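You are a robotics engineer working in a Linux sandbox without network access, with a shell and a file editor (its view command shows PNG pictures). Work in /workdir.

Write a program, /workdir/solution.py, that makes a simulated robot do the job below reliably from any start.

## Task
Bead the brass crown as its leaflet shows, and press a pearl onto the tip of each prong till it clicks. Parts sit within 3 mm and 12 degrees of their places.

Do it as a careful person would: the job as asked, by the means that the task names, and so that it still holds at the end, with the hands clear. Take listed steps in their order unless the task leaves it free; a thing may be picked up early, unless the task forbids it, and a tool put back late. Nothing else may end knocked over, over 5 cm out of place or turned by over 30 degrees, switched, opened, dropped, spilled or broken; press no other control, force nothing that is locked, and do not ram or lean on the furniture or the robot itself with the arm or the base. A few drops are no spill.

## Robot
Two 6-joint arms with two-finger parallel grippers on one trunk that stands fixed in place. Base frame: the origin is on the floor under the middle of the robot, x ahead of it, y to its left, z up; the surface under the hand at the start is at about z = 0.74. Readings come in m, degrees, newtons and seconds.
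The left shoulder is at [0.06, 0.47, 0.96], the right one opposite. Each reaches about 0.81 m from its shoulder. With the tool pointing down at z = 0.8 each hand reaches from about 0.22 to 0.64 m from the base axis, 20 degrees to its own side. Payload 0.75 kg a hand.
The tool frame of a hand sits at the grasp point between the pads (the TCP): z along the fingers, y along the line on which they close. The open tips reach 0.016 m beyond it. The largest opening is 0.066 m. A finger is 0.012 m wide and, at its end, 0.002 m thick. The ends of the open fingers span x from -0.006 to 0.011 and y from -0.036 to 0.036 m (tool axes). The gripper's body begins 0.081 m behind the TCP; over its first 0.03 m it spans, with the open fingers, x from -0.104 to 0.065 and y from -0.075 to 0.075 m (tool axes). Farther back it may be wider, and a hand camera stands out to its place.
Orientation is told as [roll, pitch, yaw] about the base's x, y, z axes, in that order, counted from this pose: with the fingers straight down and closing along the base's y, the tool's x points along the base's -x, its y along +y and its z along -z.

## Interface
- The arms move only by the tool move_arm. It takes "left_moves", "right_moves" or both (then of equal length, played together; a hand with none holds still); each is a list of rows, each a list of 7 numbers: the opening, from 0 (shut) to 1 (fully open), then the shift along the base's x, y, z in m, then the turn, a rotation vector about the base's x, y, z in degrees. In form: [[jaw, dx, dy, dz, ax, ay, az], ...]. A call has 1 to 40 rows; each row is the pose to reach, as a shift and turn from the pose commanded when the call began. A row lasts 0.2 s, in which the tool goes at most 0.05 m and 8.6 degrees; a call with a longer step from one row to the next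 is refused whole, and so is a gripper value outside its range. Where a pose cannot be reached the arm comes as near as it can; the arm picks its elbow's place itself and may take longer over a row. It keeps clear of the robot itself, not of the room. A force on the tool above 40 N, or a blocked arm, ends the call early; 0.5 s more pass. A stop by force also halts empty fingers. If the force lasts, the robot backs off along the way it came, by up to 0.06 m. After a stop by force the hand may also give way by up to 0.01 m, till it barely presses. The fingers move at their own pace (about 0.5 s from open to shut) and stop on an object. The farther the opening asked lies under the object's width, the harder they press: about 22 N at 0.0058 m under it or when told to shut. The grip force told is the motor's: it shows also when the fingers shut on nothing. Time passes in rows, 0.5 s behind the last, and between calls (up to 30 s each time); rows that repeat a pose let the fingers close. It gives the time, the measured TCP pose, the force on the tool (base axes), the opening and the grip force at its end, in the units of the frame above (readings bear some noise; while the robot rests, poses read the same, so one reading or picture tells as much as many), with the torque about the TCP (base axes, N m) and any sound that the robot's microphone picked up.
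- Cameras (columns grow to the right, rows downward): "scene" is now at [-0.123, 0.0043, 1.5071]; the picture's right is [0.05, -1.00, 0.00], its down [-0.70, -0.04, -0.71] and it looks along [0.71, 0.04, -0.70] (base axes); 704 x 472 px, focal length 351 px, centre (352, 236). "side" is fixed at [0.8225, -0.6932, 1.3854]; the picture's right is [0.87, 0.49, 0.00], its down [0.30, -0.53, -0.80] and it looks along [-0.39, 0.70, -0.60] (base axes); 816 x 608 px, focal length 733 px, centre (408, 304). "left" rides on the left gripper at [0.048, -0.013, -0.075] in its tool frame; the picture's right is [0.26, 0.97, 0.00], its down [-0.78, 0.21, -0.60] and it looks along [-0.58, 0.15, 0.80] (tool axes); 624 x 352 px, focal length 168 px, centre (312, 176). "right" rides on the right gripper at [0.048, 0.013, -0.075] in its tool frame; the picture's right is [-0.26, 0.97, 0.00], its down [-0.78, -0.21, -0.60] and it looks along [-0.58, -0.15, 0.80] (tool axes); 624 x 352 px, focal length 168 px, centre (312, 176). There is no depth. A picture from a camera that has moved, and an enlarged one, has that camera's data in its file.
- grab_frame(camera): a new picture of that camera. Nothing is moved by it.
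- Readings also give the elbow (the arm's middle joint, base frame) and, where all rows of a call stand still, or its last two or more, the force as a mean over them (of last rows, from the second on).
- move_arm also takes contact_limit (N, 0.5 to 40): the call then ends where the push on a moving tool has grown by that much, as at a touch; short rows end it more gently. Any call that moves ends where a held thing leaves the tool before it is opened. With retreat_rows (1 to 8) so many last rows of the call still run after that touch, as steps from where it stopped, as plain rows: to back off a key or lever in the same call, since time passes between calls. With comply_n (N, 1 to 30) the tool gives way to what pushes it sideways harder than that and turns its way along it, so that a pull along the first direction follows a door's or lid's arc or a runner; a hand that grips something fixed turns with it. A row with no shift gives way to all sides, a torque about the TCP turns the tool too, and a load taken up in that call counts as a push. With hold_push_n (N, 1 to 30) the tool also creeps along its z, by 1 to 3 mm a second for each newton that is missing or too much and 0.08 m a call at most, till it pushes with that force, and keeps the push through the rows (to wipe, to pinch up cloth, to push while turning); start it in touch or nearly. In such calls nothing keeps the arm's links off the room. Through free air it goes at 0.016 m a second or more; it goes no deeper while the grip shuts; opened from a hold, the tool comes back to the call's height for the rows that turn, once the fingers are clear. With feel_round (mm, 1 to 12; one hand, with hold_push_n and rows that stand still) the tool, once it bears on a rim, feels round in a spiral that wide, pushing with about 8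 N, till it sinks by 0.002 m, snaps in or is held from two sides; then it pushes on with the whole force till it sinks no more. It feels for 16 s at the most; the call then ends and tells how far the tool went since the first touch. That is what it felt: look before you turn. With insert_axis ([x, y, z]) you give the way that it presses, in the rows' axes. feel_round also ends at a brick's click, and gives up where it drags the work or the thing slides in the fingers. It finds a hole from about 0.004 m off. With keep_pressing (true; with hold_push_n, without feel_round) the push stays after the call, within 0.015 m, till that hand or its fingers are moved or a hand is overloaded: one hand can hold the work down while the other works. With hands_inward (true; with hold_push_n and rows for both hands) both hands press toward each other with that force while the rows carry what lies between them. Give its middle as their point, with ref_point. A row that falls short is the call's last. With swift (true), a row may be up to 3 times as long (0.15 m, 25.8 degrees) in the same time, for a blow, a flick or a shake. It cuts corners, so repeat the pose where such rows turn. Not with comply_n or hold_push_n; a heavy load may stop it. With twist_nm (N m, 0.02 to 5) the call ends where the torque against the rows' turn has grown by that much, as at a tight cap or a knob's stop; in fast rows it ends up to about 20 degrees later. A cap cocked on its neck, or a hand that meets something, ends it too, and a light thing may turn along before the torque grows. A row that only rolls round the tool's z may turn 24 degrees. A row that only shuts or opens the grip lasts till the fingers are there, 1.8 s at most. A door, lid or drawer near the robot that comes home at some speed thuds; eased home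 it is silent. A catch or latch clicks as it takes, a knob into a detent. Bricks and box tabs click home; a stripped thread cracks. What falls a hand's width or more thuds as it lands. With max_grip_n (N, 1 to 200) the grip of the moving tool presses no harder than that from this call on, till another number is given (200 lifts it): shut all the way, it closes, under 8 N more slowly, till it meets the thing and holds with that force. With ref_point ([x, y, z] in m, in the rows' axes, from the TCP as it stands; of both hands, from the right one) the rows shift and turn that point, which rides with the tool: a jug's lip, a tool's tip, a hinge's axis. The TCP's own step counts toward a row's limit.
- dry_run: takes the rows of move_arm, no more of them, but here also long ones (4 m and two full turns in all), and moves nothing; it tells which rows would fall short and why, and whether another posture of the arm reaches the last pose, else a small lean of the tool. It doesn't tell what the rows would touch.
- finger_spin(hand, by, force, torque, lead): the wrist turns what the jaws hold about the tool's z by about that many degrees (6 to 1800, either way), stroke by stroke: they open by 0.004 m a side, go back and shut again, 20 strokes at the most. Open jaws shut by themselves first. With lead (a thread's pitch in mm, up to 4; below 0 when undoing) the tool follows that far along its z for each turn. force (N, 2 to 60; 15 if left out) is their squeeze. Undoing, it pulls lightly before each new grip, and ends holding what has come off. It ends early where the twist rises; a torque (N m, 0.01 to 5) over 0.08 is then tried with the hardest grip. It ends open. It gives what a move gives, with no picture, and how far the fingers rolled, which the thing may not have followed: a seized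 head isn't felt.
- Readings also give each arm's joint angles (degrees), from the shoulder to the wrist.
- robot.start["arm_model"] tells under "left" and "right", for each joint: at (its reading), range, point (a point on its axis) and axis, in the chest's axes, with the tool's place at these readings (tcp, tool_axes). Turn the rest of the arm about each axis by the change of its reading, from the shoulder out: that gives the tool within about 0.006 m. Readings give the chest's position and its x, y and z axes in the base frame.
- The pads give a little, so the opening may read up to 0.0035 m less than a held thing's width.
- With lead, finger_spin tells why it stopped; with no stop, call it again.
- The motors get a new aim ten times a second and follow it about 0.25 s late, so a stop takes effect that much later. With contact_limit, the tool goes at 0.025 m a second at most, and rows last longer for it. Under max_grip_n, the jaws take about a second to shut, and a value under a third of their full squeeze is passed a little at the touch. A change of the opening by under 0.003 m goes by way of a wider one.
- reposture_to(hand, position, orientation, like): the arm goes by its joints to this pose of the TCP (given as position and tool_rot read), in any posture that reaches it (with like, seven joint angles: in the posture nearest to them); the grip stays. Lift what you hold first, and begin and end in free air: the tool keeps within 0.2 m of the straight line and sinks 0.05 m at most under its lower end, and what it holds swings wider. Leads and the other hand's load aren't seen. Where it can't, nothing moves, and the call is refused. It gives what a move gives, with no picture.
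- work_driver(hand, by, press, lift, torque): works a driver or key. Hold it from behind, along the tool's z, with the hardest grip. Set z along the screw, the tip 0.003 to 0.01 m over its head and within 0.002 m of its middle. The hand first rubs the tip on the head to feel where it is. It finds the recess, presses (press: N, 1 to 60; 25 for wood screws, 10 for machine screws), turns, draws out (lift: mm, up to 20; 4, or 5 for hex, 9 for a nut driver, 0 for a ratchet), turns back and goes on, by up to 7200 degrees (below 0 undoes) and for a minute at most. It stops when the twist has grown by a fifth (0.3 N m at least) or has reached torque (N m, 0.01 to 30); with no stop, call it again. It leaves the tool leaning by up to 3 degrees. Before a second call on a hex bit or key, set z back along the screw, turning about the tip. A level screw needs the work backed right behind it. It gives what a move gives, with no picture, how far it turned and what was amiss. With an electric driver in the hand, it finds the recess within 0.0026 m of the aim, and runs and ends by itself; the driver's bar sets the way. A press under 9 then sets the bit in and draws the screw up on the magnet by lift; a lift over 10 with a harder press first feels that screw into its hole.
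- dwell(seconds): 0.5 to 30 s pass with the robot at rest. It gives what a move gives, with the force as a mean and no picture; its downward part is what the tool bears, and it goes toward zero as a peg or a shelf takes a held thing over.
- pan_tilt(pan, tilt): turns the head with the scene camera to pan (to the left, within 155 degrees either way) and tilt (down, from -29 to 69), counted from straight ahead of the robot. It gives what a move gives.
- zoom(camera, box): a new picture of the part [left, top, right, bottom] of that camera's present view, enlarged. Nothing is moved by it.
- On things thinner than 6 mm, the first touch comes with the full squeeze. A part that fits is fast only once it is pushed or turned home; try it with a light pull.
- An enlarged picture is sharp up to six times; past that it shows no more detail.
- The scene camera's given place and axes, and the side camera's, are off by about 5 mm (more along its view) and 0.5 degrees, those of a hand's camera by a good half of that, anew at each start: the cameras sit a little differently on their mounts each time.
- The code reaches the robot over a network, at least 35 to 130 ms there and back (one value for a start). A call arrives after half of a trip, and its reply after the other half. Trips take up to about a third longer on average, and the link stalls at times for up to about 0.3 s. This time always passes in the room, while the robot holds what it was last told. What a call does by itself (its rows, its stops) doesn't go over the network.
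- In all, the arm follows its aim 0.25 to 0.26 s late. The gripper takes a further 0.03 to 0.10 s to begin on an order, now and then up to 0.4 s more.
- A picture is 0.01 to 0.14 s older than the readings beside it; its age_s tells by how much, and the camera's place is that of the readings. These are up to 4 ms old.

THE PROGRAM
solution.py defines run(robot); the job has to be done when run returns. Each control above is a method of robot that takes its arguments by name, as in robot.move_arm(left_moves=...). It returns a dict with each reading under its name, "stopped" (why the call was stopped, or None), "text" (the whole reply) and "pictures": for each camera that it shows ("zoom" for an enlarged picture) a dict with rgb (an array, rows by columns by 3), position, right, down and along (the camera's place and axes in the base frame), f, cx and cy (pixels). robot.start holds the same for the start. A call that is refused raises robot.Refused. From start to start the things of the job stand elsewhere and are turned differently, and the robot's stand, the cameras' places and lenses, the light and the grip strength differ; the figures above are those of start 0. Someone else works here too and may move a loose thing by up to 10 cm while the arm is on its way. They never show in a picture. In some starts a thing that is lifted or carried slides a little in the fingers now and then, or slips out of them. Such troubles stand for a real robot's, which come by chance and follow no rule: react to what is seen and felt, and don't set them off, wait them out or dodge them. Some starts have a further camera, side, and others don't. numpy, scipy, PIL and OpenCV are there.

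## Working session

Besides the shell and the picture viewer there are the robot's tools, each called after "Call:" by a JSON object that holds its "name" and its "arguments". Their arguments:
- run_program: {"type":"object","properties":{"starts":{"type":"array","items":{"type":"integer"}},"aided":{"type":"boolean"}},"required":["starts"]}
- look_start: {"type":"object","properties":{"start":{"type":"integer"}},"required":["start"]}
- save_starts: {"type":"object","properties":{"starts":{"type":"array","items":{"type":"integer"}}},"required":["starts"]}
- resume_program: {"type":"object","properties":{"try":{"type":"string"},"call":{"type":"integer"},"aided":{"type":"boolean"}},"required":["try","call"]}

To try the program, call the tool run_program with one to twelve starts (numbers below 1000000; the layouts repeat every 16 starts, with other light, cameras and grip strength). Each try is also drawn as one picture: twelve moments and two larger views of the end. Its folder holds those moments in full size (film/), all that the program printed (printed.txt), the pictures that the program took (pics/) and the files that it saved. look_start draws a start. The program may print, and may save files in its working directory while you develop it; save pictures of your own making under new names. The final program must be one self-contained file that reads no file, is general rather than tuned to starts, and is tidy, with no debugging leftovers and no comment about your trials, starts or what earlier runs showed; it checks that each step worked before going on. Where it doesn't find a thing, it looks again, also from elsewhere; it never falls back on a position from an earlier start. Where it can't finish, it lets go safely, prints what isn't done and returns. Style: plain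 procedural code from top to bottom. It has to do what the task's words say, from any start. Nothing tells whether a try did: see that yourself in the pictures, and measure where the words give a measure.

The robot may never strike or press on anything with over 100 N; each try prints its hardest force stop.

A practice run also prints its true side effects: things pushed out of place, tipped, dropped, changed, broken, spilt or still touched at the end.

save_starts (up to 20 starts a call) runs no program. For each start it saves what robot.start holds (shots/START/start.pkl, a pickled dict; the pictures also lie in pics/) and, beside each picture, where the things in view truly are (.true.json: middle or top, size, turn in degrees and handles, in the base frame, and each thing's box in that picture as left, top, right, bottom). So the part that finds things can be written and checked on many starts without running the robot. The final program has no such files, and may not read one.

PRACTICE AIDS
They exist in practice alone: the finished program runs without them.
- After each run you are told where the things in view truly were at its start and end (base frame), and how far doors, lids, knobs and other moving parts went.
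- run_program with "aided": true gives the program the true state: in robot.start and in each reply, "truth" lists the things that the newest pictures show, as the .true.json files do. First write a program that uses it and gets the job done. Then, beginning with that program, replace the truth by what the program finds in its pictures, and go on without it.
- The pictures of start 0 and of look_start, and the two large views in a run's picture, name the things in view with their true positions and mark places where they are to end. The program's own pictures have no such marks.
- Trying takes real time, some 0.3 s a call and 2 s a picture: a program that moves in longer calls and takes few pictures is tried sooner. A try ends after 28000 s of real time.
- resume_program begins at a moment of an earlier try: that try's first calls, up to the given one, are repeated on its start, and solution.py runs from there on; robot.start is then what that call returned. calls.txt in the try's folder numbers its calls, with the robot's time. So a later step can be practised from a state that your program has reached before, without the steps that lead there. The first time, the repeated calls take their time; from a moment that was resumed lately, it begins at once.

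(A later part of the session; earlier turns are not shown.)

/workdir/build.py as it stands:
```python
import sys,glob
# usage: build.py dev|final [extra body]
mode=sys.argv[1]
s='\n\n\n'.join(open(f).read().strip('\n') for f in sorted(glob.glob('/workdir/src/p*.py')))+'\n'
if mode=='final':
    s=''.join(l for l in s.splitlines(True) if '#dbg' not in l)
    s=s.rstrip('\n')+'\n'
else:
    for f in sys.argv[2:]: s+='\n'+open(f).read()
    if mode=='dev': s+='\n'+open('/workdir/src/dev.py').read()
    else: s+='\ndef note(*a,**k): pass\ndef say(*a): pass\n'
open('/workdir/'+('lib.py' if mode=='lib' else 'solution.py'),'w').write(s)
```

```bash
cd /workdir; grep -B4 -A3 "stopped:" runs/079_start500012/say.txt | cut -c1-200; n=$(grep "stopped:" runs/079_start500012/say.txt | head -1 | awk '{print $1}'); python3 t16.py 079_start500012 $((n-2)) $((n+2)) | grep -v ">>" | cut -c1-160; echo; grep -B9 "RIGHTING 1" runs/079_start500003/say.txt | cut -c1-120; awk '$1>290 && $1<338' runs/079_start500003/say.txt | cut -c1-100
```

```text
 231 see yellow [0.7 3.7 -33.3]
 233 see yellow [-0.1 0.0 -23.1]
 235 see yellow [0.4 0.6 -1.6]
 239 before grip [0.1 0.5 -0.7]
 240 stopped: stopped in row 2 (left hand): the force on the tool passed its limit at 40 N (the readings are from after the stop); the commanded pose is now the measured one time: 447.1
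left_position: [0.3564, 0.2797, 0.7612]
left_tool_rot: [-0.4, -39.7, -31.8]
left_force: [-3.5, 2.2, 2.2]
238 move left t445.2 rows3 p[353.4 275.9 761.4] F[-2.5, 2.0, -2.9] g32.3  
239 move left t446.3 rows3 p[353.7 276.  761.3] F[-4.8, 2.1, 14.8] g32.1  
240 move left t447.1 rows4 p[356.4 279.7 761.2] F[-3.5, 2.2, 2.2] g15.6 stopped in row 2 (left hand): the force on the tool passed its limit at 40 N (the readin
241 repo left t447.9 rows0 p[355.6 278.5 761.2] F[-2.8, -0.2, 1.5] g21.7  
242 move left t449.1 rows3 p[356.5 278.7 761.7] F[0.1, 0.7, -2.7] g32.8  
   travel 0.78

 323 lowered [3.1 -0.8 -0.1] held [1.1 0.0 3.0]
 327 lowered -0.0070
 328 lowered -0.0029
 329 lowered -0.0004
 334 stance pearl [0.0 0.0 1000.0] 0.6039
 336 stance pearl [0.0 0.0 1000.0] 0.6286
 339 stance pearl [0.0 0.0 1000.0] 0.5829
 341 stance pearl [0.0 0.0 1000.0] 0.7106
 344 stance pearl [664.5 -664.5 342.0] 0.6251
 344 RIGHTING 1.8407 [359.9 -248.9 740.0] -45.0000 -26.0000 36.4030 44.0000
 292 survey pe83 pe79 pe77 pe77 pe76 pe75 pe73 pu68 or64
 292 PLAN right pearl [609.5 -359.0 740.0] 3 tilt 38 room 0.0270 0.0286 
 294 see pearl [-0.2 2.2 -33.5]
 296 see pearl [0.9 0.3 -0.7]
 296 before grip [0.9 0.3 -0.7]
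 297 gap 0.0137
 300 over [-2.3 -0.0 5.5] held [1.1 -0.2 2.9]
 309 over [-0.0 1.2 3.4] held [1.1 -0.2 2.9]
 310 aligned [0.0 0.3 3.5]
 312 lowered [0.7 1.0 1.5] held [1.2 -0.1 2.9]
 314 over [1.2 1.8 4.5] held [1.2 -0.2 2.9]
 316 over [-1.4 -0.4 3.8] held [1.1 -0.0 2.9]
 316 aligned [-1.4 -0.4 3.8]
 318 lowered [0.5 -0.3 1.0] held [1.1 -0.1 2.9]
 320 over [0.4 -0.2 5.1] held [1.1 -0.0 2.9]
 321 aligned [1.6 -0.4 2.5]
 323 lowered [3.1 -0.8 -0.1] held [1.1 0.0 3.0]
 327 lowered -0.0070
 328 lowered -0.0029
 329 lowered -0.0004
 334 stance pearl [0.0 0.0 1000.0] 0.6039
 336 stance pearl [0.0 0.0 1000.0] 0.6286
```

```bash
cd /workdir && python3 build.py final && wc solution.py && awk 'length>120' solution.py | head && grep -n "say(\|note(\|#dbg\|truth\|open(" solution.py | head; python3 -c "import ast,sys;ast.parse(open('solution.py').read());import solution;print('ok')"; diff final_v9.py solution.py
```

```text
 1767 10945 84270 solution.py
ok
1095a1096,1105
> def within_reach(arm, toe, axes):
>     """The posture for a pose and its cost, which is high where the arm has little reach to spare."""
>     outward = unit((toe - shoulder(arm)) * [1, 1, 0])
>     for cost, spare in ((0, 0.012), (100, 0.004), (200, -0.007)):
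>         shifts = min(spare, 0) * outward, spare * outward, spare * outward + 0.05 * UP
>         if all(posture(arm, toe + shift, axes) is not None for shift in shifts):
>             return posture(arm, toe + shifts[0], axes), cost
>     return None, np.inf
> 
> 
1101,1102c1111,1112
<     beyond = 0.012 * unit((foot - shoulder(arm)) * [1, 1, 0])
<     if any(posture(arm, foot + offset + shift, axes) is None for shift in (0, beyond, beyond + 0.05 * UP)):
---
>     joints, strain = within_reach(arm, foot + offset, axes)
>     if joints is None:
1107,1108c1117,1118
<     return dict(cost=0.5 * max(0, 4.5 - 1000 * room)**2, arm=arm, heading=heading, tilt=tilt, foot=foot, offset=offset,
<                 joints=posture(arm, foot + offset, axes), jaw=(width + 2 * spare) / FULL_GAP)
---
>     return dict(cost=strain + 0.5 * max(0, 4.5 - 1000 * room)**2, arm=arm, heading=heading, tilt=tilt, foot=foot,
>                 offset=offset, joints=joints, jaw=(width + 2 * spare) / FULL_GAP)
```

Call:
{"name": "run_program", "arguments": {"starts": [112,113,114,115,116,117,118,119]}}

```text
start 112: the program ran to its end; ended at 1877 s after 1050 calls; force stops 0; side effects: none; picture: runs/080_start112/film.png
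truly, at the start (base frame, m): blue crown bead middle [0.414, 0.231, 0.747], turned -51.0 degrees; green crown bead middle [0.465, 0.237, 0.747], turned 153.0 degrees; red crown bead middle [0.388, 0.153, 0.749], turned 123.0 degrees; green crown bead middle [0.602, 0.353, 0.747], turned 108.0 degrees; red crown bead middle [0.435, -0.115, 0.749], turned -16.0 degrees; yellow crown bead middle [0.458, 0.307, 0.745], turned -120.0 degrees; red crown bead middle [0.578, 0.165, 0.756], turned 49.0 degrees; green crown bead middle [0.661, 0.337, 0.747], turned 171.0 degrees; blue crown bead middle [0.457, 0.076, 0.747], turned 129.0 degrees; pearl middle [0.61, -0.303, 0.753], turned -147.0 degrees; pearl middle [0.528, -0.3, 0.753], turned 169.0 degrees; pearl middle [0.426, -0.294, 0.747], turned 79.0 degrees; pearl middle [0.654, -0.236, 0.753], turned -150.0 degrees; pearl middle [0.438, -0.249, 0.747], turned -5.0 degrees; pearl middle [0.427, -0.159, 0.747], turned 171.0 degrees; pearl middle [0.416, -0.381, 0.747], turned 136.0 degrees
truly, at the end (base frame, m): blue crown bead middle [0.557, 0.023, 0.789], turned -75.0 degrees; green crown bead middle [0.523, -0.113, 0.789], turned 115.0 degrees; red crown bead middle [0.501, -0.017, 0.791], turned 119.0 degrees; green crown bead middle [0.493, -0.051, 0.789], turned 76.0 degrees; red crown bead middle [0.5, -0.086, 0.791], turned -19.0 degrees; yellow crown bead middle [0.493, -0.051, 0.821], turned -148.0 degrees; red crown bead middle [0.493, -0.051, 0.806], turned 83.0 degrees; green crown bead middle [0.524, 0.01, 0.789], turned 138.0 degrees; blue crown bead middle [0.556, -0.126, 0.789], turned 118.0 degrees; pearl middle [0.525, 0.01, 0.805], turned -138.0 degrees; pearl middle [0.558, 0.023, 0.805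], turned -136.0 degrees; pearl middle [0.501, -0.086, 0.809], turned 95.0 degrees; pearl middle [0.501, -0.017, 0.809], turned -95.0 degrees; pearl middle [0.523, -0.113, 0.805], turned 2.0 degrees; pearl middle [0.556, -0.127, 0.805], turned -177.0 degrees; pearl middle [0.493, -0.051, 0.835], turned 163.0 degrees
The crown is beaded and every pearl is pressed home.

start 113: the program ran to its end; ended at 829 s after 459 calls; force stops 0; side effects: none; picture: runs/080_start113/film.png
truly, at the start (base frame, m): blue crown bead middle [0.443, 0.0, 0.747], turned -33.0 degrees; green crown bead middle [0.461, 0.234, 0.747], turned -12.0 degrees; red crown bead middle [0.349, -0.014, 0.749], turned 34.0 degrees; green crown bead middle [0.625, 0.233, 0.753], turned 29.0 degrees; red crown bead middle [0.711, 0.217, 0.749], turned -167.0 degrees; yellow crown bead middle [0.405, -0.043, 0.745], turned -97.0 degrees; red crown bead middle [0.351, 0.092, 0.749], turned -162.0 degrees; green crown bead middle [0.489, 0.352, 0.747], turned 40.0 degrees; blue crown bead middle [0.363, 0.281, 0.747], turned 117.0 degrees; pearl middle [0.451, -0.342, 0.747], turned -137.0 degrees; pearl middle [0.404, -0.259, 0.747], turned 87.0 degrees; pearl middle [0.445, -0.045, 0.747], turned 18.0 degrees; pearl middle [0.515, -0.229, 0.753], turned 89.0 degrees; pearl middle [0.646, -0.41, 0.747], turned 67.0 degrees; pearl middle [0.348, -0.224, 0.747], turned -60.0 degrees; pearl middle [0.547, -0.361, 0.753], turned 21.0 degrees
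truly, at the end (base frame, m): blue crown bead middle [0.553, -0.125, 0.789], turned -43.0 degrees; green crown bead middle [0.524, 0.012, 0.789], turned -25.0 degrees; red crown bead middle [0.499, -0.082, 0.791], turned 4.0 degrees; green crown bead middle [0.521, -0.11, 0.789], turned -10.0 degrees; red crown bead middle [0.492, -0.047, 0.806], turned 157.0 degrees; yellow crown bead middle [0.491, -0.048, 0.821], turned -104.0 degrees; red crown bead middle [0.5, -0.014, 0.791], turned -152.0 degrees; green crown bead middle [0.492, -0.048, 0.789], turned 15.0 degrees; blue crown bead middle [0.558, 0.025, 0.789], turned 104.0 degrees; pearl middle [0.499, -0.083, 0.809], turned -115.0 degrees; pearl middle [0.521, -0.11, 0.805], turned 94.0 degrees; pearl middle [0.558, 0.025, 0.805], turned 28.0 degrees; pearl middle [0.525, 0.013, 0.805], turned 154.0 degrees; pearl middle [0.491, -0.048, 0.835], turned 103.0 degrees; pearl middle [0.553, -0.125, 0.805], turned -51.0 degrees; pearl middle [0.501, -0.014, 0.809], turned -10.0 degrees
The crown is beaded and every pearl is pressed home.

start 114: the program ran to its end; ended at 871 s after 467 calls; force stops 0; side effects: none; picture: runs/080_start114/film.png
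truly, at the start (base frame, m): blue crown bead middle [0.539, 0.266, 0.753], turned -148.0 degrees; green crown bead middle [0.519, 0.163, 0.747], turned -169.0 degrees; red crown bead middle [0.594, 0.435, 0.749], turned 157.0 degrees; green crown bead middle [0.623, 0.223, 0.754], turned -151.0 degrees; red crown bead middle [0.696, 0.369, 0.749], turned 105.0 degrees; yellow crown bead middle [0.538, 0.328, 0.751], turned -159.0 degrees; red crown bead middle [0.643, 0.429, 0.749], turned 33.0 degrees; green crown bead middle [0.438, 0.118, 0.747], turned 63.0 degrees; blue crown bead middle [0.386, 0.256, 0.747], turned -18.0 degrees; pearl middle [0.423, -0.166, 0.747], turned 80.0 degrees; pearl middle [0.514, -0.069, 0.747], turned -124.0 degrees; pearl middle [0.401, 0.01, 0.747], turned -123.0 degrees; pearl middle [0.365, -0.106, 0.747], turned -79.0 degrees; pearl middle [0.403, -0.28, 0.747], turned -26.0 degrees; pearl middle [0.545, -0.141, 0.753], turned -112.0 degrees; pearl middle [0.543, -0.23, 0.753], turned 58.0 degrees
truly, at the end (base frame, m): blue crown bead middle [0.558, 0.127, 0.789], turned -168.0 degrees; green crown bead middle [0.525, -0.009, 0.789], turned -166.0 degrees; red crown bead middle [0.503, 0.086, 0.791], turned 121.0 degrees; green crown bead middle [0.494, 0.052, 0.789], turned -165.0 degrees; red crown bead middle [0.502, 0.017, 0.791], turned 55.0 degrees; yellow crown bead middle [0.494, 0.052, 0.821], turned 135.0 degrees; red crown bead middle [0.494, 0.052, 0.806], turned -9.0 degrees; green crown bead middle [0.525, 0.114, 0.789], turned 70.0 degrees; blue crown bead middle [0.558, -0.023, 0.789], turned -57.0 degrees; pearl middle [0.502, 0.018, 0.809], turned 88.0 degrees; pearl middle [0.558, 0.127, 0.805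], turned -124.0 degrees; pearl middle [0.558, -0.023, 0.805], turned -128.0 degrees; pearl middle [0.525, -0.009, 0.805], turned -85.0 degrees; pearl middle [0.494, 0.052, 0.835], turned -5.0 degrees; pearl middle [0.525, 0.114, 0.805], turned -113.0 degrees; pearl middle [0.502, 0.087, 0.809], turned 65.0 degrees
The crown is beaded and every pearl is pressed home.

start 115: the program ran to its end; ended at 876 s after 461 calls; force stops 0; side effects: none; picture: runs/080_start115/film.png
truly, at the start (base frame, m): blue crown bead middle [0.647, 0.241, 0.753], turned -137.0 degrees; green crown bead middle [0.445, 0.146, 0.747], turned -136.0 degrees; red crown bead middle [0.567, 0.411, 0.749], turned -164.0 degrees; green crown bead middle [0.432, 0.316, 0.747], turned 108.0 degrees; red crown bead middle [0.471, 0.437, 0.749], turned 74.0 degrees; yellow crown bead middle [0.645, 0.457, 0.745], turned 101.0 degrees; red crown bead middle [0.344, 0.327, 0.749], turned 165.0 degrees; green crown bead middle [0.461, 0.377, 0.747], turned -175.0 degrees; blue crown bead middle [0.43, 0.2, 0.747], turned 0.0 degrees; pearl middle [0.669, -0.227, 0.747], turned 143.0 degrees; pearl middle [0.394, 0.027, 0.747], turned -150.0 degrees; pearl middle [0.611, -0.353, 0.747], turned 118.0 degrees; pearl middle [0.504, -0.111, 0.753], turned 88.0 degrees; pearl middle [0.41, -0.228, 0.747], turned -169.0 degrees; pearl middle [0.415, -0.315, 0.747], turned 5.0 degrees; pearl middle [0.626, -0.146, 0.753], turned 2.0 degrees
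truly, at the end (base frame, m): blue crown bead middle [0.557, -0.025, 0.789], turned 163.0 degrees; green crown bead middle [0.523, -0.012, 0.789], turned -169.0 degrees; red crown bead middle [0.492, 0.05, 0.806], turned 167.0 degrees; green crown bead middle [0.523, 0.111, 0.789], turned 93.0 degrees; red crown bead middle [0.5, 0.085, 0.791], turned 37.0 degrees; yellow crown bead middle [0.492, 0.051, 0.821], turned 55.0 degrees; red crown bead middle [0.501, 0.015, 0.791], turned 130.0 degrees; green crown bead middle [0.493, 0.05, 0.789], turned 160.0 degrees; blue crown bead middle [0.556, 0.125, 0.789], turned -5.0 degrees; pearl middle [0.556, -0.025, 0.805], turned -171.0 degrees; pearl middle [0.556, 0.126, 0.805], turned -135.0 degrees; pearl middle [0.492, 0.05, 0.835], turned 156.0 degrees; pearl middle [0.524, 0.112, 0.805], turned 143.0 degrees; pearl middle [0.524, -0.011, 0.805], turned -160.0 degrees; pearl middle [0.501, 0.016, 0.809], turned 29.0 degrees; pearl middle [0.5, 0.085, 0.809], turned 60.0 degrees
The crown is beaded and every pearl is pressed home.

start 116: the program ran to its end; ended at 833 s after 439 calls; force stops 0; side effects: none; picture: runs/080_start116/film.png
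truly, at the start (base frame, m): blue crown bead middle [0.499, 0.174, 0.747], turned 69.0 degrees; green crown bead middle [0.424, 0.329, 0.747], turned 102.0 degrees; red crown bead middle [0.623, 0.293, 0.755], turned 107.0 degrees; green crown bead middle [0.614, 0.168, 0.747], turned -81.0 degrees; red crown bead middle [0.441, 0.269, 0.749], turned 154.0 degrees; yellow crown bead middle [0.474, 0.487, 0.745], turned 117.0 degrees; red crown bead middle [0.691, 0.364, 0.749], turned 143.0 degrees; green crown bead middle [0.396, 0.227, 0.747], turned -44.0 degrees; blue crown bead middle [0.617, 0.474, 0.747], turned 114.0 degrees; pearl middle [0.461, -0.084, 0.747], turned 122.0 degrees; pearl middle [0.435, -0.234, 0.747], turned 52.0 degrees; pearl middle [0.568, -0.25, 0.753], turned 125.0 degrees; pearl middle [0.409, -0.34, 0.747], turned 1.0 degrees; pearl middle [0.366, -0.268, 0.747], turned -128.0 degrees; pearl middle [0.506, -0.147, 0.753], turned 17.0 degrees; pearl middle [0.374, 0.024, 0.747], turned 27.0 degrees
truly, at the end (base frame, m): blue crown bead middle [0.554, -0.025, 0.789], turned 53.0 degrees; green crown bead middle [0.491, 0.052, 0.789], turned 87.0 degrees; red crown bead middle [0.491, 0.052, 0.806], turned 76.0 degrees; green crown bead middle [0.521, -0.011, 0.789], turned -83.0 degrees; red crown bead middle [0.499, 0.016, 0.791], turned 118.0 degrees; yellow crown bead middle [0.491, 0.051, 0.821], turned 68.0 degrees; red crown bead middle [0.5, 0.085, 0.791], turned 112.0 degrees; green crown bead middle [0.523, 0.112, 0.789], turned -47.0 degrees; blue crown bead middle [0.556, 0.125, 0.789], turned 72.0 degrees; pearl middle [0.523, 0.112, 0.805], turned 138.0 degrees; pearl middle [0.554, -0.025, 0.805], turned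 70.0 degrees; pearl middle [0.521, -0.011, 0.805], turned 148.0 degrees; pearl middle [0.491, 0.051, 0.835], turned 32.0 degrees; pearl middle [0.499, 0.016, 0.809], turned -114.0 degrees; pearl middle [0.5, 0.085, 0.809], turned 70.0 degrees; pearl middle [0.556, 0.125, 0.805], turned 45.0 degrees
The crown is beaded and every pearl is pressed home.

start 117: the program ran to its end; ended at 1784 s after 910 calls; force stops 0; side effects: none; picture: runs/080_start117/film.png
truly, at the start (base frame, m): blue crown bead middle [0.432, 0.099, 0.747], turned 105.0 degrees; green crown bead middle [0.449, -0.008, 0.747], turned 128.0 degrees; red crown bead middle [0.339, 0.136, 0.749], turned -117.0 degrees; green crown bead middle [0.547, 0.389, 0.747], turned 155.0 degrees; red crown bead middle [0.526, 0.256, 0.756], turned 54.0 degrees; yellow crown bead middle [0.446, -0.067, 0.745], turned -53.0 degrees; red crown bead middle [0.599, 0.338, 0.749], turned 74.0 degrees; green crown bead middle [0.439, 0.146, 0.747], turned -96.0 degrees; blue crown bead middle [0.477, 0.357, 0.747], turned -35.0 degrees; pearl middle [0.451, -0.427, 0.747], turned -97.0 degrees; pearl middle [0.525, -0.439, 0.747], turned 62.0 degrees; pearl middle [0.565, -0.431, 0.747], turned 44.0 degrees; pearl middle [0.408, -0.133, 0.747], turned 129.0 degrees; pearl middle [0.349, -0.256, 0.747], turned 147.0 degrees; pearl middle [0.44, -0.186, 0.747], turned -72.0 degrees; pearl middle [0.659, -0.171, 0.747], turned -122.0 degrees
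truly, at the end (base frame, m): blue crown bead middle [0.556, -0.126, 0.789], turned 90.0 degrees; green crown bead middle [0.523, -0.113, 0.789], turned 113.0 degrees; red crown bead middle [0.5, -0.086, 0.791], turned -139.0 degrees; green crown bead middle [0.492, -0.051, 0.789], turned 126.0 degrees; red crown bead middle [0.492, -0.051, 0.806], turned 17.0 degrees; yellow crown bead middle [0.492, -0.051, 0.821], turned -56.0 degrees; red crown bead middle [0.5, -0.017, 0.791], turned 31.0 degrees; green crown bead middle [0.523, 0.01, 0.789], turned -98.0 degrees; blue crown bead middle [0.556, 0.024, 0.789], turned -61.0 degrees; pearl middle [0.523, -0.112, 0.805], turned -67.0 degrees; pearl middle [0.492, -0.051, 0.835], turned 105.0 degrees; pearl middle [0.5, -0.086, 0.809], turned 81.0 degrees; pearl middle [0.556, 0.024, 0.805], turned 146.0 degrees; pearl middle [0.556, -0.126, 0.805], turned 160.0 degrees; pearl middle [0.523, 0.01, 0.805], turned -46.0 degrees; pearl middle [0.5, -0.017, 0.809], turned -103.0 degrees
The crown is beaded and every pearl is pressed home.

start 118: the program ran to its end; ended at 884 s after 484 calls; force stops 0; side effects: none; picture: runs/080_start118/film.png
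truly, at the start (base frame, m): blue crown bead middle [0.632, 0.227, 0.753], turned -58.0 degrees; green crown bead middle [0.388, 0.1, 0.747], turned 159.0 degrees; red crown bead middle [0.533, 0.227, 0.755], turned -101.0 degrees; green crown bead middle [0.461, 0.121, 0.747], turned 29.0 degrees; red crown bead middle [0.65, 0.097, 0.755], turned 40.0 degrees; yellow crown bead middle [0.414, 0.186, 0.745], turned -31.0 degrees; red crown bead middle [0.533, 0.123, 0.755], turned -166.0 degrees; green crown bead middle [0.401, -0.076, 0.747], turned 176.0 degrees; blue crown bead middle [0.54, 0.365, 0.747], turned 151.0 degrees; pearl middle [0.682, -0.265, 0.747], turned -44.0 degrees; pearl middle [0.429, -0.442, 0.747], turned -37.0 degrees; pearl middle [0.628, -0.314, 0.753], turned -64.0 degrees; pearl middle [0.507, -0.243, 0.753], turned 87.0 degrees; pearl middle [0.406, -0.005, 0.747], turned 63.0 degrees; pearl middle [0.4, -0.336, 0.747], turned 162.0 degrees; pearl middle [0.438, -0.367, 0.747], turned 159.0 degrees
truly, at the end (base frame, m): blue crown bead middle [0.556, -0.123, 0.789], turned -99.0 degrees; green crown bead middle [0.525, 0.014, 0.789], turned 159.0 degrees; red crown bead middle [0.501, -0.013, 0.791], turned -104.0 degrees; green crown bead middle [0.493, -0.047, 0.789], turned 26.0 degrees; red crown bead middle [0.492, -0.047, 0.806], turned 24.0 degrees; yellow crown bead middle [0.492, -0.047, 0.821], turned -48.0 degrees; red crown bead middle [0.5, -0.082, 0.791], turned 148.0 degrees; green crown bead middle [0.523, -0.109, 0.789], turned 167.0 degrees; blue crown bead middle [0.558, 0.027, 0.789], turned 119.0 degrees; pearl middle [0.556, -0.123, 0.805], turned -11.0 degrees; pearl middle [0.493, -0.047, 0.835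], turned 15.0 degrees; pearl middle [0.525, 0.014, 0.805], turned -4.0 degrees; pearl middle [0.501, -0.013, 0.809], turned 143.0 degrees; pearl middle [0.558, 0.027, 0.805], turned 74.0 degrees; pearl middle [0.523, -0.109, 0.805], turned -180.0 degrees; pearl middle [0.5, -0.082, 0.809], turned -170.0 degrees
The crown is beaded and every pearl is pressed home.

start 119: the program ran to its end; ended at 866 s after 475 calls; force stops 0; side effects: none; picture: runs/080_start119/film.png
truly, at the start (base frame, m): blue crown bead middle [0.526, 0.347, 0.747], turned 178.0 degrees; green crown bead middle [0.632, 0.069, 0.747], turned 128.0 degrees; red crown bead middle [0.625, 0.12, 0.755], turned -40.0 degrees; green crown bead middle [0.36, 0.122, 0.747], turned 147.0 degrees; red crown bead middle [0.531, 0.071, 0.749], turned -161.0 degrees; yellow crown bead middle [0.431, 0.192, 0.745], turned -35.0 degrees; red crown bead middle [0.631, 0.18, 0.755], turned -44.0 degrees; green crown bead middle [0.446, 0.118, 0.747], turned -44.0 degrees; blue crown bead middle [0.678, 0.286, 0.747], turned -77.0 degrees; pearl middle [0.616, -0.363, 0.753], turned 69.0 degrees; pearl middle [0.419, 0.06, 0.747], turned 61.0 degrees; pearl middle [0.508, -0.279, 0.753], turned -116.0 degrees; pearl middle [0.421, -0.028, 0.747], turned -127.0 degrees; pearl middle [0.409, -0.246, 0.747], turned 49.0 degrees; pearl middle [0.529, -0.448, 0.747], turned -97.0 degrees; pearl middle [0.445, -0.104, 0.747], turned 64.0 degrees
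truly, at the end (base frame, m): blue crown bead middle [0.559, 0.025, 0.789], turned 147.0 degrees; green crown bead middle [0.522, -0.11, 0.789], turned 107.0 degrees; red crown bead middle [0.502, -0.013, 0.791], turned -67.0 degrees; green crown bead middle [0.493, -0.048, 0.789], turned 154.0 degrees; red crown bead middle [0.493, -0.048, 0.806], turned -124.0 degrees; yellow crown bead middle [0.493, -0.047, 0.821], turned -50.0 degrees; red crown bead middle [0.499, -0.082, 0.791], turned -104.0 degrees; green crown bead middle [0.526, 0.013, 0.789], turned -48.0 degrees; blue crown bead middle [0.554, -0.124, 0.789], turned -148.0 degrees; pearl middle [0.5, -0.083, 0.809], turned 100.0 degrees; pearl middle [0.559, 0.025, 0.805], turned 68.0 degrees; pearl middle [0.502, -0.014, 0.809], turned -60.0 degrees; pearl middle [0.526, 0.013, 0.805], turned -116.0 degrees; pearl middle [0.522, -0.11, 0.805], turned 53.0 degrees; pearl middle [0.493, -0.048, 0.835], turned -67.0 degrees; pearl middle [0.554, -0.125, 0.805], turned 71.0 degrees
The crown is beaded and every pearl is pressed home.
```

Call:
{"name": "run_program", "arguments": {"starts": [120,121,122,123,124,125,126,127]}}

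```text
start 120: the program ran to its end; ended at 983 s after 533 calls; force stops 0; side effects: none; picture: runs/081_start120/film.png
truly, at the start (base frame, m): blue crown bead middle [0.664, 0.264, 0.747], turned 135.0 degrees; green crown bead middle [0.362, 0.22, 0.747], turned 166.0 degrees; red crown bead middle [0.521, 0.297, 0.755], turned 75.0 degrees; green crown bead middle [0.439, 0.162, 0.747], turned -133.0 degrees; red crown bead middle [0.633, 0.119, 0.749], turned 39.0 degrees; yellow crown bead middle [0.467, 0.267, 0.745], turned -75.0 degrees; red crown bead middle [0.562, 0.229, 0.755], turned 61.0 degrees; green crown bead middle [0.617, 0.379, 0.747], turned -129.0 degrees; blue crown bead middle [0.572, 0.385, 0.747], turned 163.0 degrees; pearl middle [0.477, -0.12, 0.747], turned -17.0 degrees; pearl middle [0.437, 0.027, 0.747], turned -40.0 degrees; pearl middle [0.61, -0.189, 0.753], turned -177.0 degrees; pearl middle [0.434, -0.102, 0.747], turned -56.0 degrees; pearl middle [0.386, -0.029, 0.747], turned 170.0 degrees; pearl middle [0.498, -0.341, 0.753], turned -62.0 degrees; pearl middle [0.616, -0.13, 0.747], turned -144.0 degrees
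truly, at the end (base frame, m): blue crown bead middle [0.557, -0.077, 0.789], turned 83.0 degrees; green crown bead middle [0.522, 0.06, 0.789], turned 167.0 degrees; red crown bead middle [0.499, 0.032, 0.791], turned 26.0 degrees; green crown bead middle [0.524, -0.064, 0.789], turned -163.0 degrees; red crown bead middle [0.491, -0.003, 0.806], turned 49.0 degrees; yellow crown bead middle [0.491, -0.003, 0.821], turned -92.0 degrees; red crown bead middle [0.5, -0.037, 0.791], turned 68.0 degrees; green crown bead middle [0.492, -0.003, 0.789], turned -133.0 degrees; blue crown bead middle [0.555, 0.074, 0.789], turned 132.0 degrees; pearl middle [0.492, -0.003, 0.835], turned -10.0 degrees; pearl middle [0.557, -0.077, 0.805], turned -41.0 degrees; pearl middle [0.522, 0.059, 0.805], turned -156.0 degrees; pearl middle [0.5, -0.037, 0.809], turned -67.0 degrees; pearl middle [0.524, -0.064, 0.805], turned 158.0 degrees; pearl middle [0.499, 0.032, 0.809], turned -85.0 degrees; pearl middle [0.554, 0.073, 0.805], turned -118.0 degrees
The crown is beaded and every pearl is pressed home.

start 121: the program ran to its end; ended at 894 s after 499 calls; force stops 0; side effects: none; picture: runs/081_start121/film.png
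truly, at the start (base frame, m): blue crown bead middle [0.442, 0.151, 0.747], turned -79.0 degrees; green crown bead middle [0.393, 0.227, 0.747], turned 106.0 degrees; red crown bead middle [0.545, 0.221, 0.755], turned -111.0 degrees; green crown bead middle [0.468, 0.278, 0.747], turned -58.0 degrees; red crown bead middle [0.407, 0.289, 0.749], turned 99.0 degrees; yellow crown bead middle [0.668, 0.249, 0.745], turned 99.0 degrees; red crown bead middle [0.563, 0.398, 0.749], turned -73.0 degrees; green crown bead middle [0.52, 0.389, 0.747], turned 28.0 degrees; blue crown bead middle [0.604, 0.172, 0.753], turned 102.0 degrees; pearl middle [0.413, -0.26, 0.747], turned -106.0 degrees; pearl middle [0.642, -0.328, 0.753], turned -137.0 degrees; pearl middle [0.427, 0.006, 0.747], turned 132.0 degrees; pearl middle [0.52, -0.244, 0.753], turned 149.0 degrees; pearl middle [0.666, -0.27, 0.747], turned 7.0 degrees; pearl middle [0.436, -0.149, 0.747], turned 169.0 degrees; pearl middle [0.634, -0.283, 0.753], turned -103.0 degrees
truly, at the end (base frame, m): blue crown bead middle [0.553, -0.075, 0.789], turned -92.0 degrees; green crown bead middle [0.52, -0.06, 0.789], turned 76.0 degrees; red crown bead middle [0.49, 0.002, 0.806], turned -130.0 degrees; green crown bead middle [0.523, 0.063, 0.789], turned -76.0 degrees; red crown bead middle [0.498, -0.033, 0.791], turned 55.0 degrees; yellow crown bead middle [0.49, 0.002, 0.821], turned 58.0 degrees; red crown bead middle [0.5, 0.037, 0.791], turned -109.0 degrees; green crown bead middle [0.491, 0.003, 0.789], turned -5.0 degrees; blue crown bead middle [0.556, 0.076, 0.789], turned 82.0 degrees; pearl middle [0.498, -0.033, 0.809], turned -95.0 degrees; pearl middle [0.523, 0.063, 0.805], turned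 -86.0 degrees; pearl middle [0.553, -0.074, 0.805], turned 122.0 degrees; pearl middle [0.556, 0.076, 0.805], turned -148.0 degrees; pearl middle [0.5, 0.036, 0.809], turned 61.0 degrees; pearl middle [0.521, -0.06, 0.805], turned 169.0 degrees; pearl middle [0.491, 0.002, 0.835], turned -67.0 degrees
The crown is beaded and every pearl is pressed home.

start 122: the program ran to its end; ended at 1076 s after 563 calls; force stops 0; side effects: none; picture: runs/081_start122/film.png
truly, at the start (base frame, m): blue crown bead middle [0.701, 0.291, 0.747], turned 83.0 degrees; green crown bead middle [0.53, 0.299, 0.753], turned 48.0 degrees; red crown bead middle [0.415, 0.012, 0.749], turned -14.0 degrees; green crown bead middle [0.43, 0.387, 0.747], turned 77.0 degrees; red crown bead middle [0.619, 0.272, 0.756], turned -94.0 degrees; yellow crown bead middle [0.568, 0.446, 0.745], turned 104.0 degrees; red crown bead middle [0.635, 0.449, 0.749], turned -78.0 degrees; green crown bead middle [0.41, 0.051, 0.747], turned 117.0 degrees; blue crown bead middle [0.433, 0.263, 0.747], turned -119.0 degrees; pearl middle [0.572, -0.076, 0.747], turned -66.0 degrees; pearl middle [0.352, -0.129, 0.747], turned 24.0 degrees; pearl middle [0.503, -0.376, 0.747], turned -73.0 degrees; pearl middle [0.583, -0.346, 0.747], turned -137.0 degrees; pearl middle [0.614, -0.211, 0.753], turned -114.0 degrees; pearl middle [0.452, -0.285, 0.747], turned -67.0 degrees; pearl middle [0.525, -0.259, 0.753], turned 11.0 degrees
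truly, at the end (base frame, m): blue crown bead middle [0.556, 0.127, 0.789], turned 59.0 degrees; green crown bead middle [0.523, 0.114, 0.789], turned 53.0 degrees; red crown bead middle [0.499, 0.018, 0.791], turned -23.0 degrees; green crown bead middle [0.491, 0.053, 0.789], turned 53.0 degrees; red crown bead middle [0.491, 0.053, 0.806], turned -102.0 degrees; yellow crown bead middle [0.491, 0.052, 0.821], turned 62.0 degrees; red crown bead middle [0.5, 0.087, 0.791], turned -117.0 degrees; green crown bead middle [0.522, -0.009, 0.789], turned 103.0 degrees; blue crown bead middle [0.555, -0.023, 0.789], turned -139.0 degrees; pearl middle [0.5, 0.087, 0.809], turned -75.0 degrees; pearl middle [0.556, 0.127, 0.805], turned 52.0 degrees; pearl middle [0.491, 0.052, 0.835], turned -34.0 degrees; pearl middle [0.499, 0.018, 0.809], turned -106.0 degrees; pearl middle [0.555, -0.023, 0.805], turned -87.0 degrees; pearl middle [0.522, -0.009, 0.805], turned -47.0 degrees; pearl middle [0.523, 0.114, 0.805], turned 65.0 degrees
The crown is beaded and every pearl is pressed home.

start 123: the program ran to its end; ended at 879 s after 496 calls; force stops 0; side effects: none; picture: runs/081_start123/film.png
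truly, at the start (base frame, m): blue crown bead middle [0.505, 0.251, 0.753], turned 165.0 degrees; green crown bead middle [0.543, 0.143, 0.753], turned 104.0 degrees; red crown bead middle [0.642, 0.323, 0.749], turned -122.0 degrees; green crown bead middle [0.708, 0.22, 0.747], turned 26.0 degrees; red crown bead middle [0.507, 0.178, 0.755], turned -85.0 degrees; yellow crown bead middle [0.53, 0.08, 0.745], turned 28.0 degrees; red crown bead middle [0.452, 0.113, 0.749], turned -41.0 degrees; green crown bead middle [0.579, 0.164, 0.753], turned 126.0 degrees; blue crown bead middle [0.558, 0.355, 0.747], turned -89.0 degrees; pearl middle [0.456, 0.073, 0.747], turned 4.0 degrees; pearl middle [0.582, -0.207, 0.753], turned -47.0 degrees; pearl middle [0.364, -0.285, 0.747], turned 86.0 degrees; pearl middle [0.518, -0.332, 0.753], turned -119.0 degrees; pearl middle [0.663, -0.268, 0.747], turned 67.0 degrees; pearl middle [0.401, -0.097, 0.747], turned -70.0 degrees; pearl middle [0.406, -0.249, 0.747], turned -83.0 degrees
truly, at the end (base frame, m): blue crown bead middle [0.554, -0.127, 0.789], turned 102.0 degrees; green crown bead middle [0.523, 0.01, 0.789], turned 89.0 degrees; red crown bead middle [0.5, -0.016, 0.791], turned -157.0 degrees; green crown bead middle [0.522, -0.112, 0.789], turned -20.0 degrees; red crown bead middle [0.491, -0.051, 0.806], turned -129.0 degrees; yellow crown bead middle [0.491, -0.051, 0.821], turned 55.0 degrees; red crown bead middle [0.499, -0.086, 0.791], turned -64.0 degrees; green crown bead middle [0.491, -0.05, 0.789], turned 128.0 degrees; blue crown bead middle [0.556, 0.024, 0.789], turned -116.0 degrees; pearl middle [0.557, 0.024, 0.805], turned 3.0 degrees; pearl middle [0.5, -0.016, 0.809], turned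 -91.0 degrees; pearl middle [0.499, -0.085, 0.809], turned 97.0 degrees; pearl middle [0.491, -0.051, 0.835], turned -88.0 degrees; pearl middle [0.524, 0.01, 0.805], turned 127.0 degrees; pearl middle [0.555, -0.127, 0.805], turned -66.0 degrees; pearl middle [0.522, -0.113, 0.805], turned -79.0 degrees
The crown is beaded and every pearl is pressed home.

start 124: the program ran to its end; ended at 1089 s after 580 calls; force stops 0; side effects: none; picture: runs/081_start124/film.png
truly, at the start (base frame, m): blue crown bead middle [0.623, 0.349, 0.747], turned -92.0 degrees; green crown bead middle [0.686, 0.271, 0.747], turned 170.0 degrees; red crown bead middle [0.518, 0.274, 0.755], turned -63.0 degrees; green crown bead middle [0.421, 0.092, 0.747], turned -33.0 degrees; red crown bead middle [0.428, 0.018, 0.749], turned 119.0 degrees; yellow crown bead middle [0.36, 0.281, 0.745], turned -55.0 degrees; red crown bead middle [0.411, -0.089, 0.749], turned 101.0 degrees; green crown bead middle [0.483, 0.229, 0.747], turned 153.0 degrees; blue crown bead middle [0.572, 0.371, 0.747], turned 28.0 degrees; pearl middle [0.431, -0.224, 0.747], turned -136.0 degrees; pearl middle [0.578, -0.458, 0.747], turned -175.0 degrees; pearl middle [0.689, -0.288, 0.747], turned -176.0 degrees; pearl middle [0.514, -0.326, 0.753], turned 56.0 degrees; pearl middle [0.406, -0.023, 0.747], turned 103.0 degrees; pearl middle [0.621, -0.363, 0.753], turned -73.0 degrees; pearl middle [0.438, -0.266, 0.747], turned -38.0 degrees
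truly, at the end (base frame, m): blue crown bead middle [0.562, -0.121, 0.789], turned -132.0 degrees; green crown bead middle [0.495, -0.049, 0.789], turned 148.0 degrees; red crown bead middle [0.495, -0.048, 0.806], turned -10.0 degrees; green crown bead middle [0.524, 0.014, 0.789], turned -59.0 degrees; red crown bead middle [0.502, -0.014, 0.791], turned 127.0 degrees; yellow crown bead middle [0.495, -0.049, 0.821], turned -71.0 degrees; red crown bead middle [0.505, -0.083, 0.791], turned 65.0 degrees; green crown bead middle [0.529, -0.109, 0.789], turned 102.0 degrees; blue crown bead middle [0.556, 0.029, 0.789], turned -7.0 degrees; pearl middle [0.562, -0.121, 0.805], turned -115.0 degrees; pearl middle [0.495, -0.049, 0.835], turned -108.0 degrees; pearl middle [0.505, -0.083, 0.809], turned -146.0 degrees; pearl middle [0.523, 0.014, 0.805], turned 134.0 degrees; pearl middle [0.556, 0.029, 0.805], turned 120.0 degrees; pearl middle [0.502, -0.014, 0.809], turned -3.0 degrees; pearl middle [0.529, -0.109, 0.805], turned -25.0 degrees
The crown is beaded and every pearl is pressed home.

start 125: the program ran to its end; ended at 900 s after 508 calls; force stops 0; side effects: none; picture: runs/081_start125/film.png
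truly, at the start (base frame, m): blue crown bead middle [0.613, 0.332, 0.747], turned 60.0 degrees; green crown bead middle [0.655, 0.369, 0.747], turned -18.0 degrees; red crown bead middle [0.423, 0.092, 0.749], turned 166.0 degrees; green crown bead middle [0.575, 0.337, 0.747], turned 130.0 degrees; red crown bead middle [0.517, 0.159, 0.755], turned 157.0 degrees; yellow crown bead middle [0.462, 0.158, 0.745], turned -13.0 degrees; red crown bead middle [0.551, 0.073, 0.749], turned 29.0 degrees; green crown bead middle [0.619, 0.116, 0.753], turned 63.0 degrees; blue crown bead middle [0.412, -0.171, 0.747], turned -79.0 degrees; pearl middle [0.385, -0.311, 0.747], turned 1.0 degrees; pearl middle [0.527, -0.317, 0.753], turned 124.0 degrees; pearl middle [0.327, -0.226, 0.747], turned -135.0 degrees; pearl middle [0.529, -0.242, 0.753], turned 164.0 degrees; pearl middle [0.412, -0.216, 0.747], turned -128.0 degrees; pearl middle [0.58, -0.463, 0.747], turned -10.0 degrees; pearl middle [0.548, -0.183, 0.753], turned 16.0 degrees
truly, at the end (base frame, m): blue crown bead middle [0.557, 0.026, 0.789], turned 20.0 degrees; green crown bead middle [0.491, -0.048, 0.789], turned -42.0 degrees; red crown bead middle [0.501, -0.014, 0.791], turned 160.0 degrees; red crown bead middle [0.498, -0.083, 0.791], turned 98.0 degrees; yellow crown bead middle [0.491, -0.048, 0.821], turned -33.0 degrees; red crown bead middle [0.491, -0.048, 0.806], turned 57.0 degrees; green crown bead middle [0.521, -0.11, 0.789], turned 73.0 degrees; blue crown bead middle [0.553, -0.124, 0.789], turned -90.0 degrees; pearl middle [0.499, -0.083, 0.809], turned 20.0 degrees; pearl middle [0.557, 0.025, 0.805], turned -172.0 degrees; pearl middle [0.521, -0.11, 0.805], turned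 -140.0 degrees; pearl middle [0.524, 0.013, 0.805], turned -137.0 degrees; pearl middle [0.554, -0.125, 0.805], turned -111.0 degrees; pearl middle [0.491, -0.048, 0.835], turned 35.0 degrees; pearl middle [0.5, -0.014, 0.809], turned 4.0 degrees; orange crown bead middle [0.574, 0.262, 0.755], turned 90.0 degrees
The crown is beaded and every pearl is pressed home.

start 126: the program ran to its end; ended at 1020 s after 558 calls; force stops 0; side effects: none; picture: runs/081_start126/film.png
truly, at the start (base frame, m): blue crown bead middle [0.643, 0.429, 0.747], turned 168.0 degrees; green crown bead middle [0.373, 0.272, 0.747], turned 150.0 degrees; red crown bead middle [0.375, -0.03, 0.749], turned -38.0 degrees; green crown bead middle [0.411, 0.049, 0.747], turned -167.0 degrees; red crown bead middle [0.518, 0.332, 0.755], turned -31.0 degrees; yellow crown bead middle [0.421, 0.319, 0.745], turned -103.0 degrees; red crown bead middle [0.583, 0.444, 0.749], turned 64.0 degrees; green crown bead middle [0.464, 0.188, 0.747], turned -6.0 degrees; blue crown bead middle [0.469, 0.445, 0.747], turned 3.0 degrees; pearl middle [0.379, -0.214, 0.747], turned 104.0 degrees; pearl middle [0.385, -0.154, 0.747], turned 168.0 degrees; pearl middle [0.42, -0.135, 0.747], turned -86.0 degrees; pearl middle [0.593, -0.224, 0.753], turned 161.0 degrees; pearl middle [0.468, -0.113, 0.747], turned 8.0 degrees; pearl middle [0.421, -0.207, 0.747], turned 30.0 degrees; pearl middle [0.6, -0.125, 0.753], turned -52.0 degrees
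truly, at the end (base frame, m): blue crown bead middle [0.556, -0.025, 0.789], turned 115.0 degrees; green crown bead middle [0.493, 0.051, 0.789], turned 154.0 degrees; red crown bead middle [0.5, 0.017, 0.791], turned -51.0 degrees; green crown bead middle [0.523, -0.011, 0.789], turned -177.0 degrees; red crown bead middle [0.494, 0.052, 0.806], turned -74.0 degrees; yellow crown bead middle [0.493, 0.051, 0.821], turned -109.0 degrees; red crown bead middle [0.502, 0.085, 0.791], turned 28.0 degrees; green crown bead middle [0.525, 0.112, 0.789], turned -19.0 degrees; blue crown bead middle [0.559, 0.125, 0.789], turned -42.0 degrees; pearl middle [0.493, 0.051, 0.835], turned 121.0 degrees; pearl middle [0.523, -0.011, 0.805], turned 167.0 degrees; pearl middle [0.556, -0.025, 0.805], turned -79.0 degrees; pearl middle [0.526, 0.112, 0.805], turned -144.0 degrees; pearl middle [0.559, 0.125, 0.805], turned 52.0 degrees; pearl middle [0.501, 0.017, 0.809], turned 36.0 degrees; pearl middle [0.502, 0.086, 0.809], turned -74.0 degrees
The crown is beaded and every pearl is pressed home.

start 127: the program ran to its end; ended at 1056 s after 565 calls; force stops 0; side effects: none; picture: runs/081_start127/film.png
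truly, at the start (base frame, m): blue crown bead middle [0.627, 0.201, 0.753], turned 136.0 degrees; green crown bead middle [0.634, 0.332, 0.753], turned -152.0 degrees; red crown bead middle [0.392, 0.193, 0.749], turned -83.0 degrees; green crown bead middle [0.645, 0.249, 0.753], turned -6.0 degrees; red crown bead middle [0.446, 0.353, 0.749], turned 90.0 degrees; yellow crown bead middle [0.432, 0.189, 0.745], turned -155.0 degrees; red crown bead middle [0.436, 0.252, 0.749], turned 82.0 degrees; green crown bead middle [0.65, 0.378, 0.747], turned -120.0 degrees; blue crown bead middle [0.474, 0.424, 0.747], turned -93.0 degrees; pearl middle [0.462, -0.068, 0.747], turned 49.0 degrees; pearl middle [0.532, -0.074, 0.747], turned 58.0 degrees; pearl middle [0.39, -0.134, 0.747], turned 98.0 degrees; pearl middle [0.508, -0.191, 0.753], turned -21.0 degrees; pearl middle [0.57, -0.114, 0.753], turned 165.0 degrees; pearl middle [0.4, -0.283, 0.747], turned -171.0 degrees; pearl middle [0.461, -0.339, 0.747], turned -87.0 degrees
truly, at the end (base frame, m): blue crown bead middle [0.554, -0.025, 0.789], turned 100.0 degrees; green crown bead middle [0.522, -0.011, 0.789], turned 154.0 degrees; red crown bead middle [0.499, 0.016, 0.791], turned -100.0 degrees; green crown bead middle [0.491, 0.051, 0.789], turned -62.0 degrees; red crown bead middle [0.501, 0.086, 0.791], turned 64.0 degrees; yellow crown bead middle [0.491, 0.051, 0.821], turned -164.0 degrees; red crown bead middle [0.492, 0.051, 0.806], turned 67.0 degrees; green crown bead middle [0.523, 0.112, 0.789], turned -81.0 degrees; blue crown bead middle [0.557, 0.125, 0.789], turned -129.0 degrees; pearl middle [0.555, -0.025, 0.805], turned 56.0 degrees; pearl middle [0.524, 0.112, 0.805],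 turned 33.0 degrees; pearl middle [0.522, -0.011, 0.805], turned 99.0 degrees; pearl middle [0.5, 0.085, 0.809], turned 36.0 degrees; pearl middle [0.557, 0.125, 0.805], turned 155.0 degrees; pearl middle [0.5, 0.016, 0.809], turned -150.0 degrees; pearl middle [0.492, 0.051, 0.835], turned -52.0 degrees
The crown is beaded and every pearl is pressed home.
```

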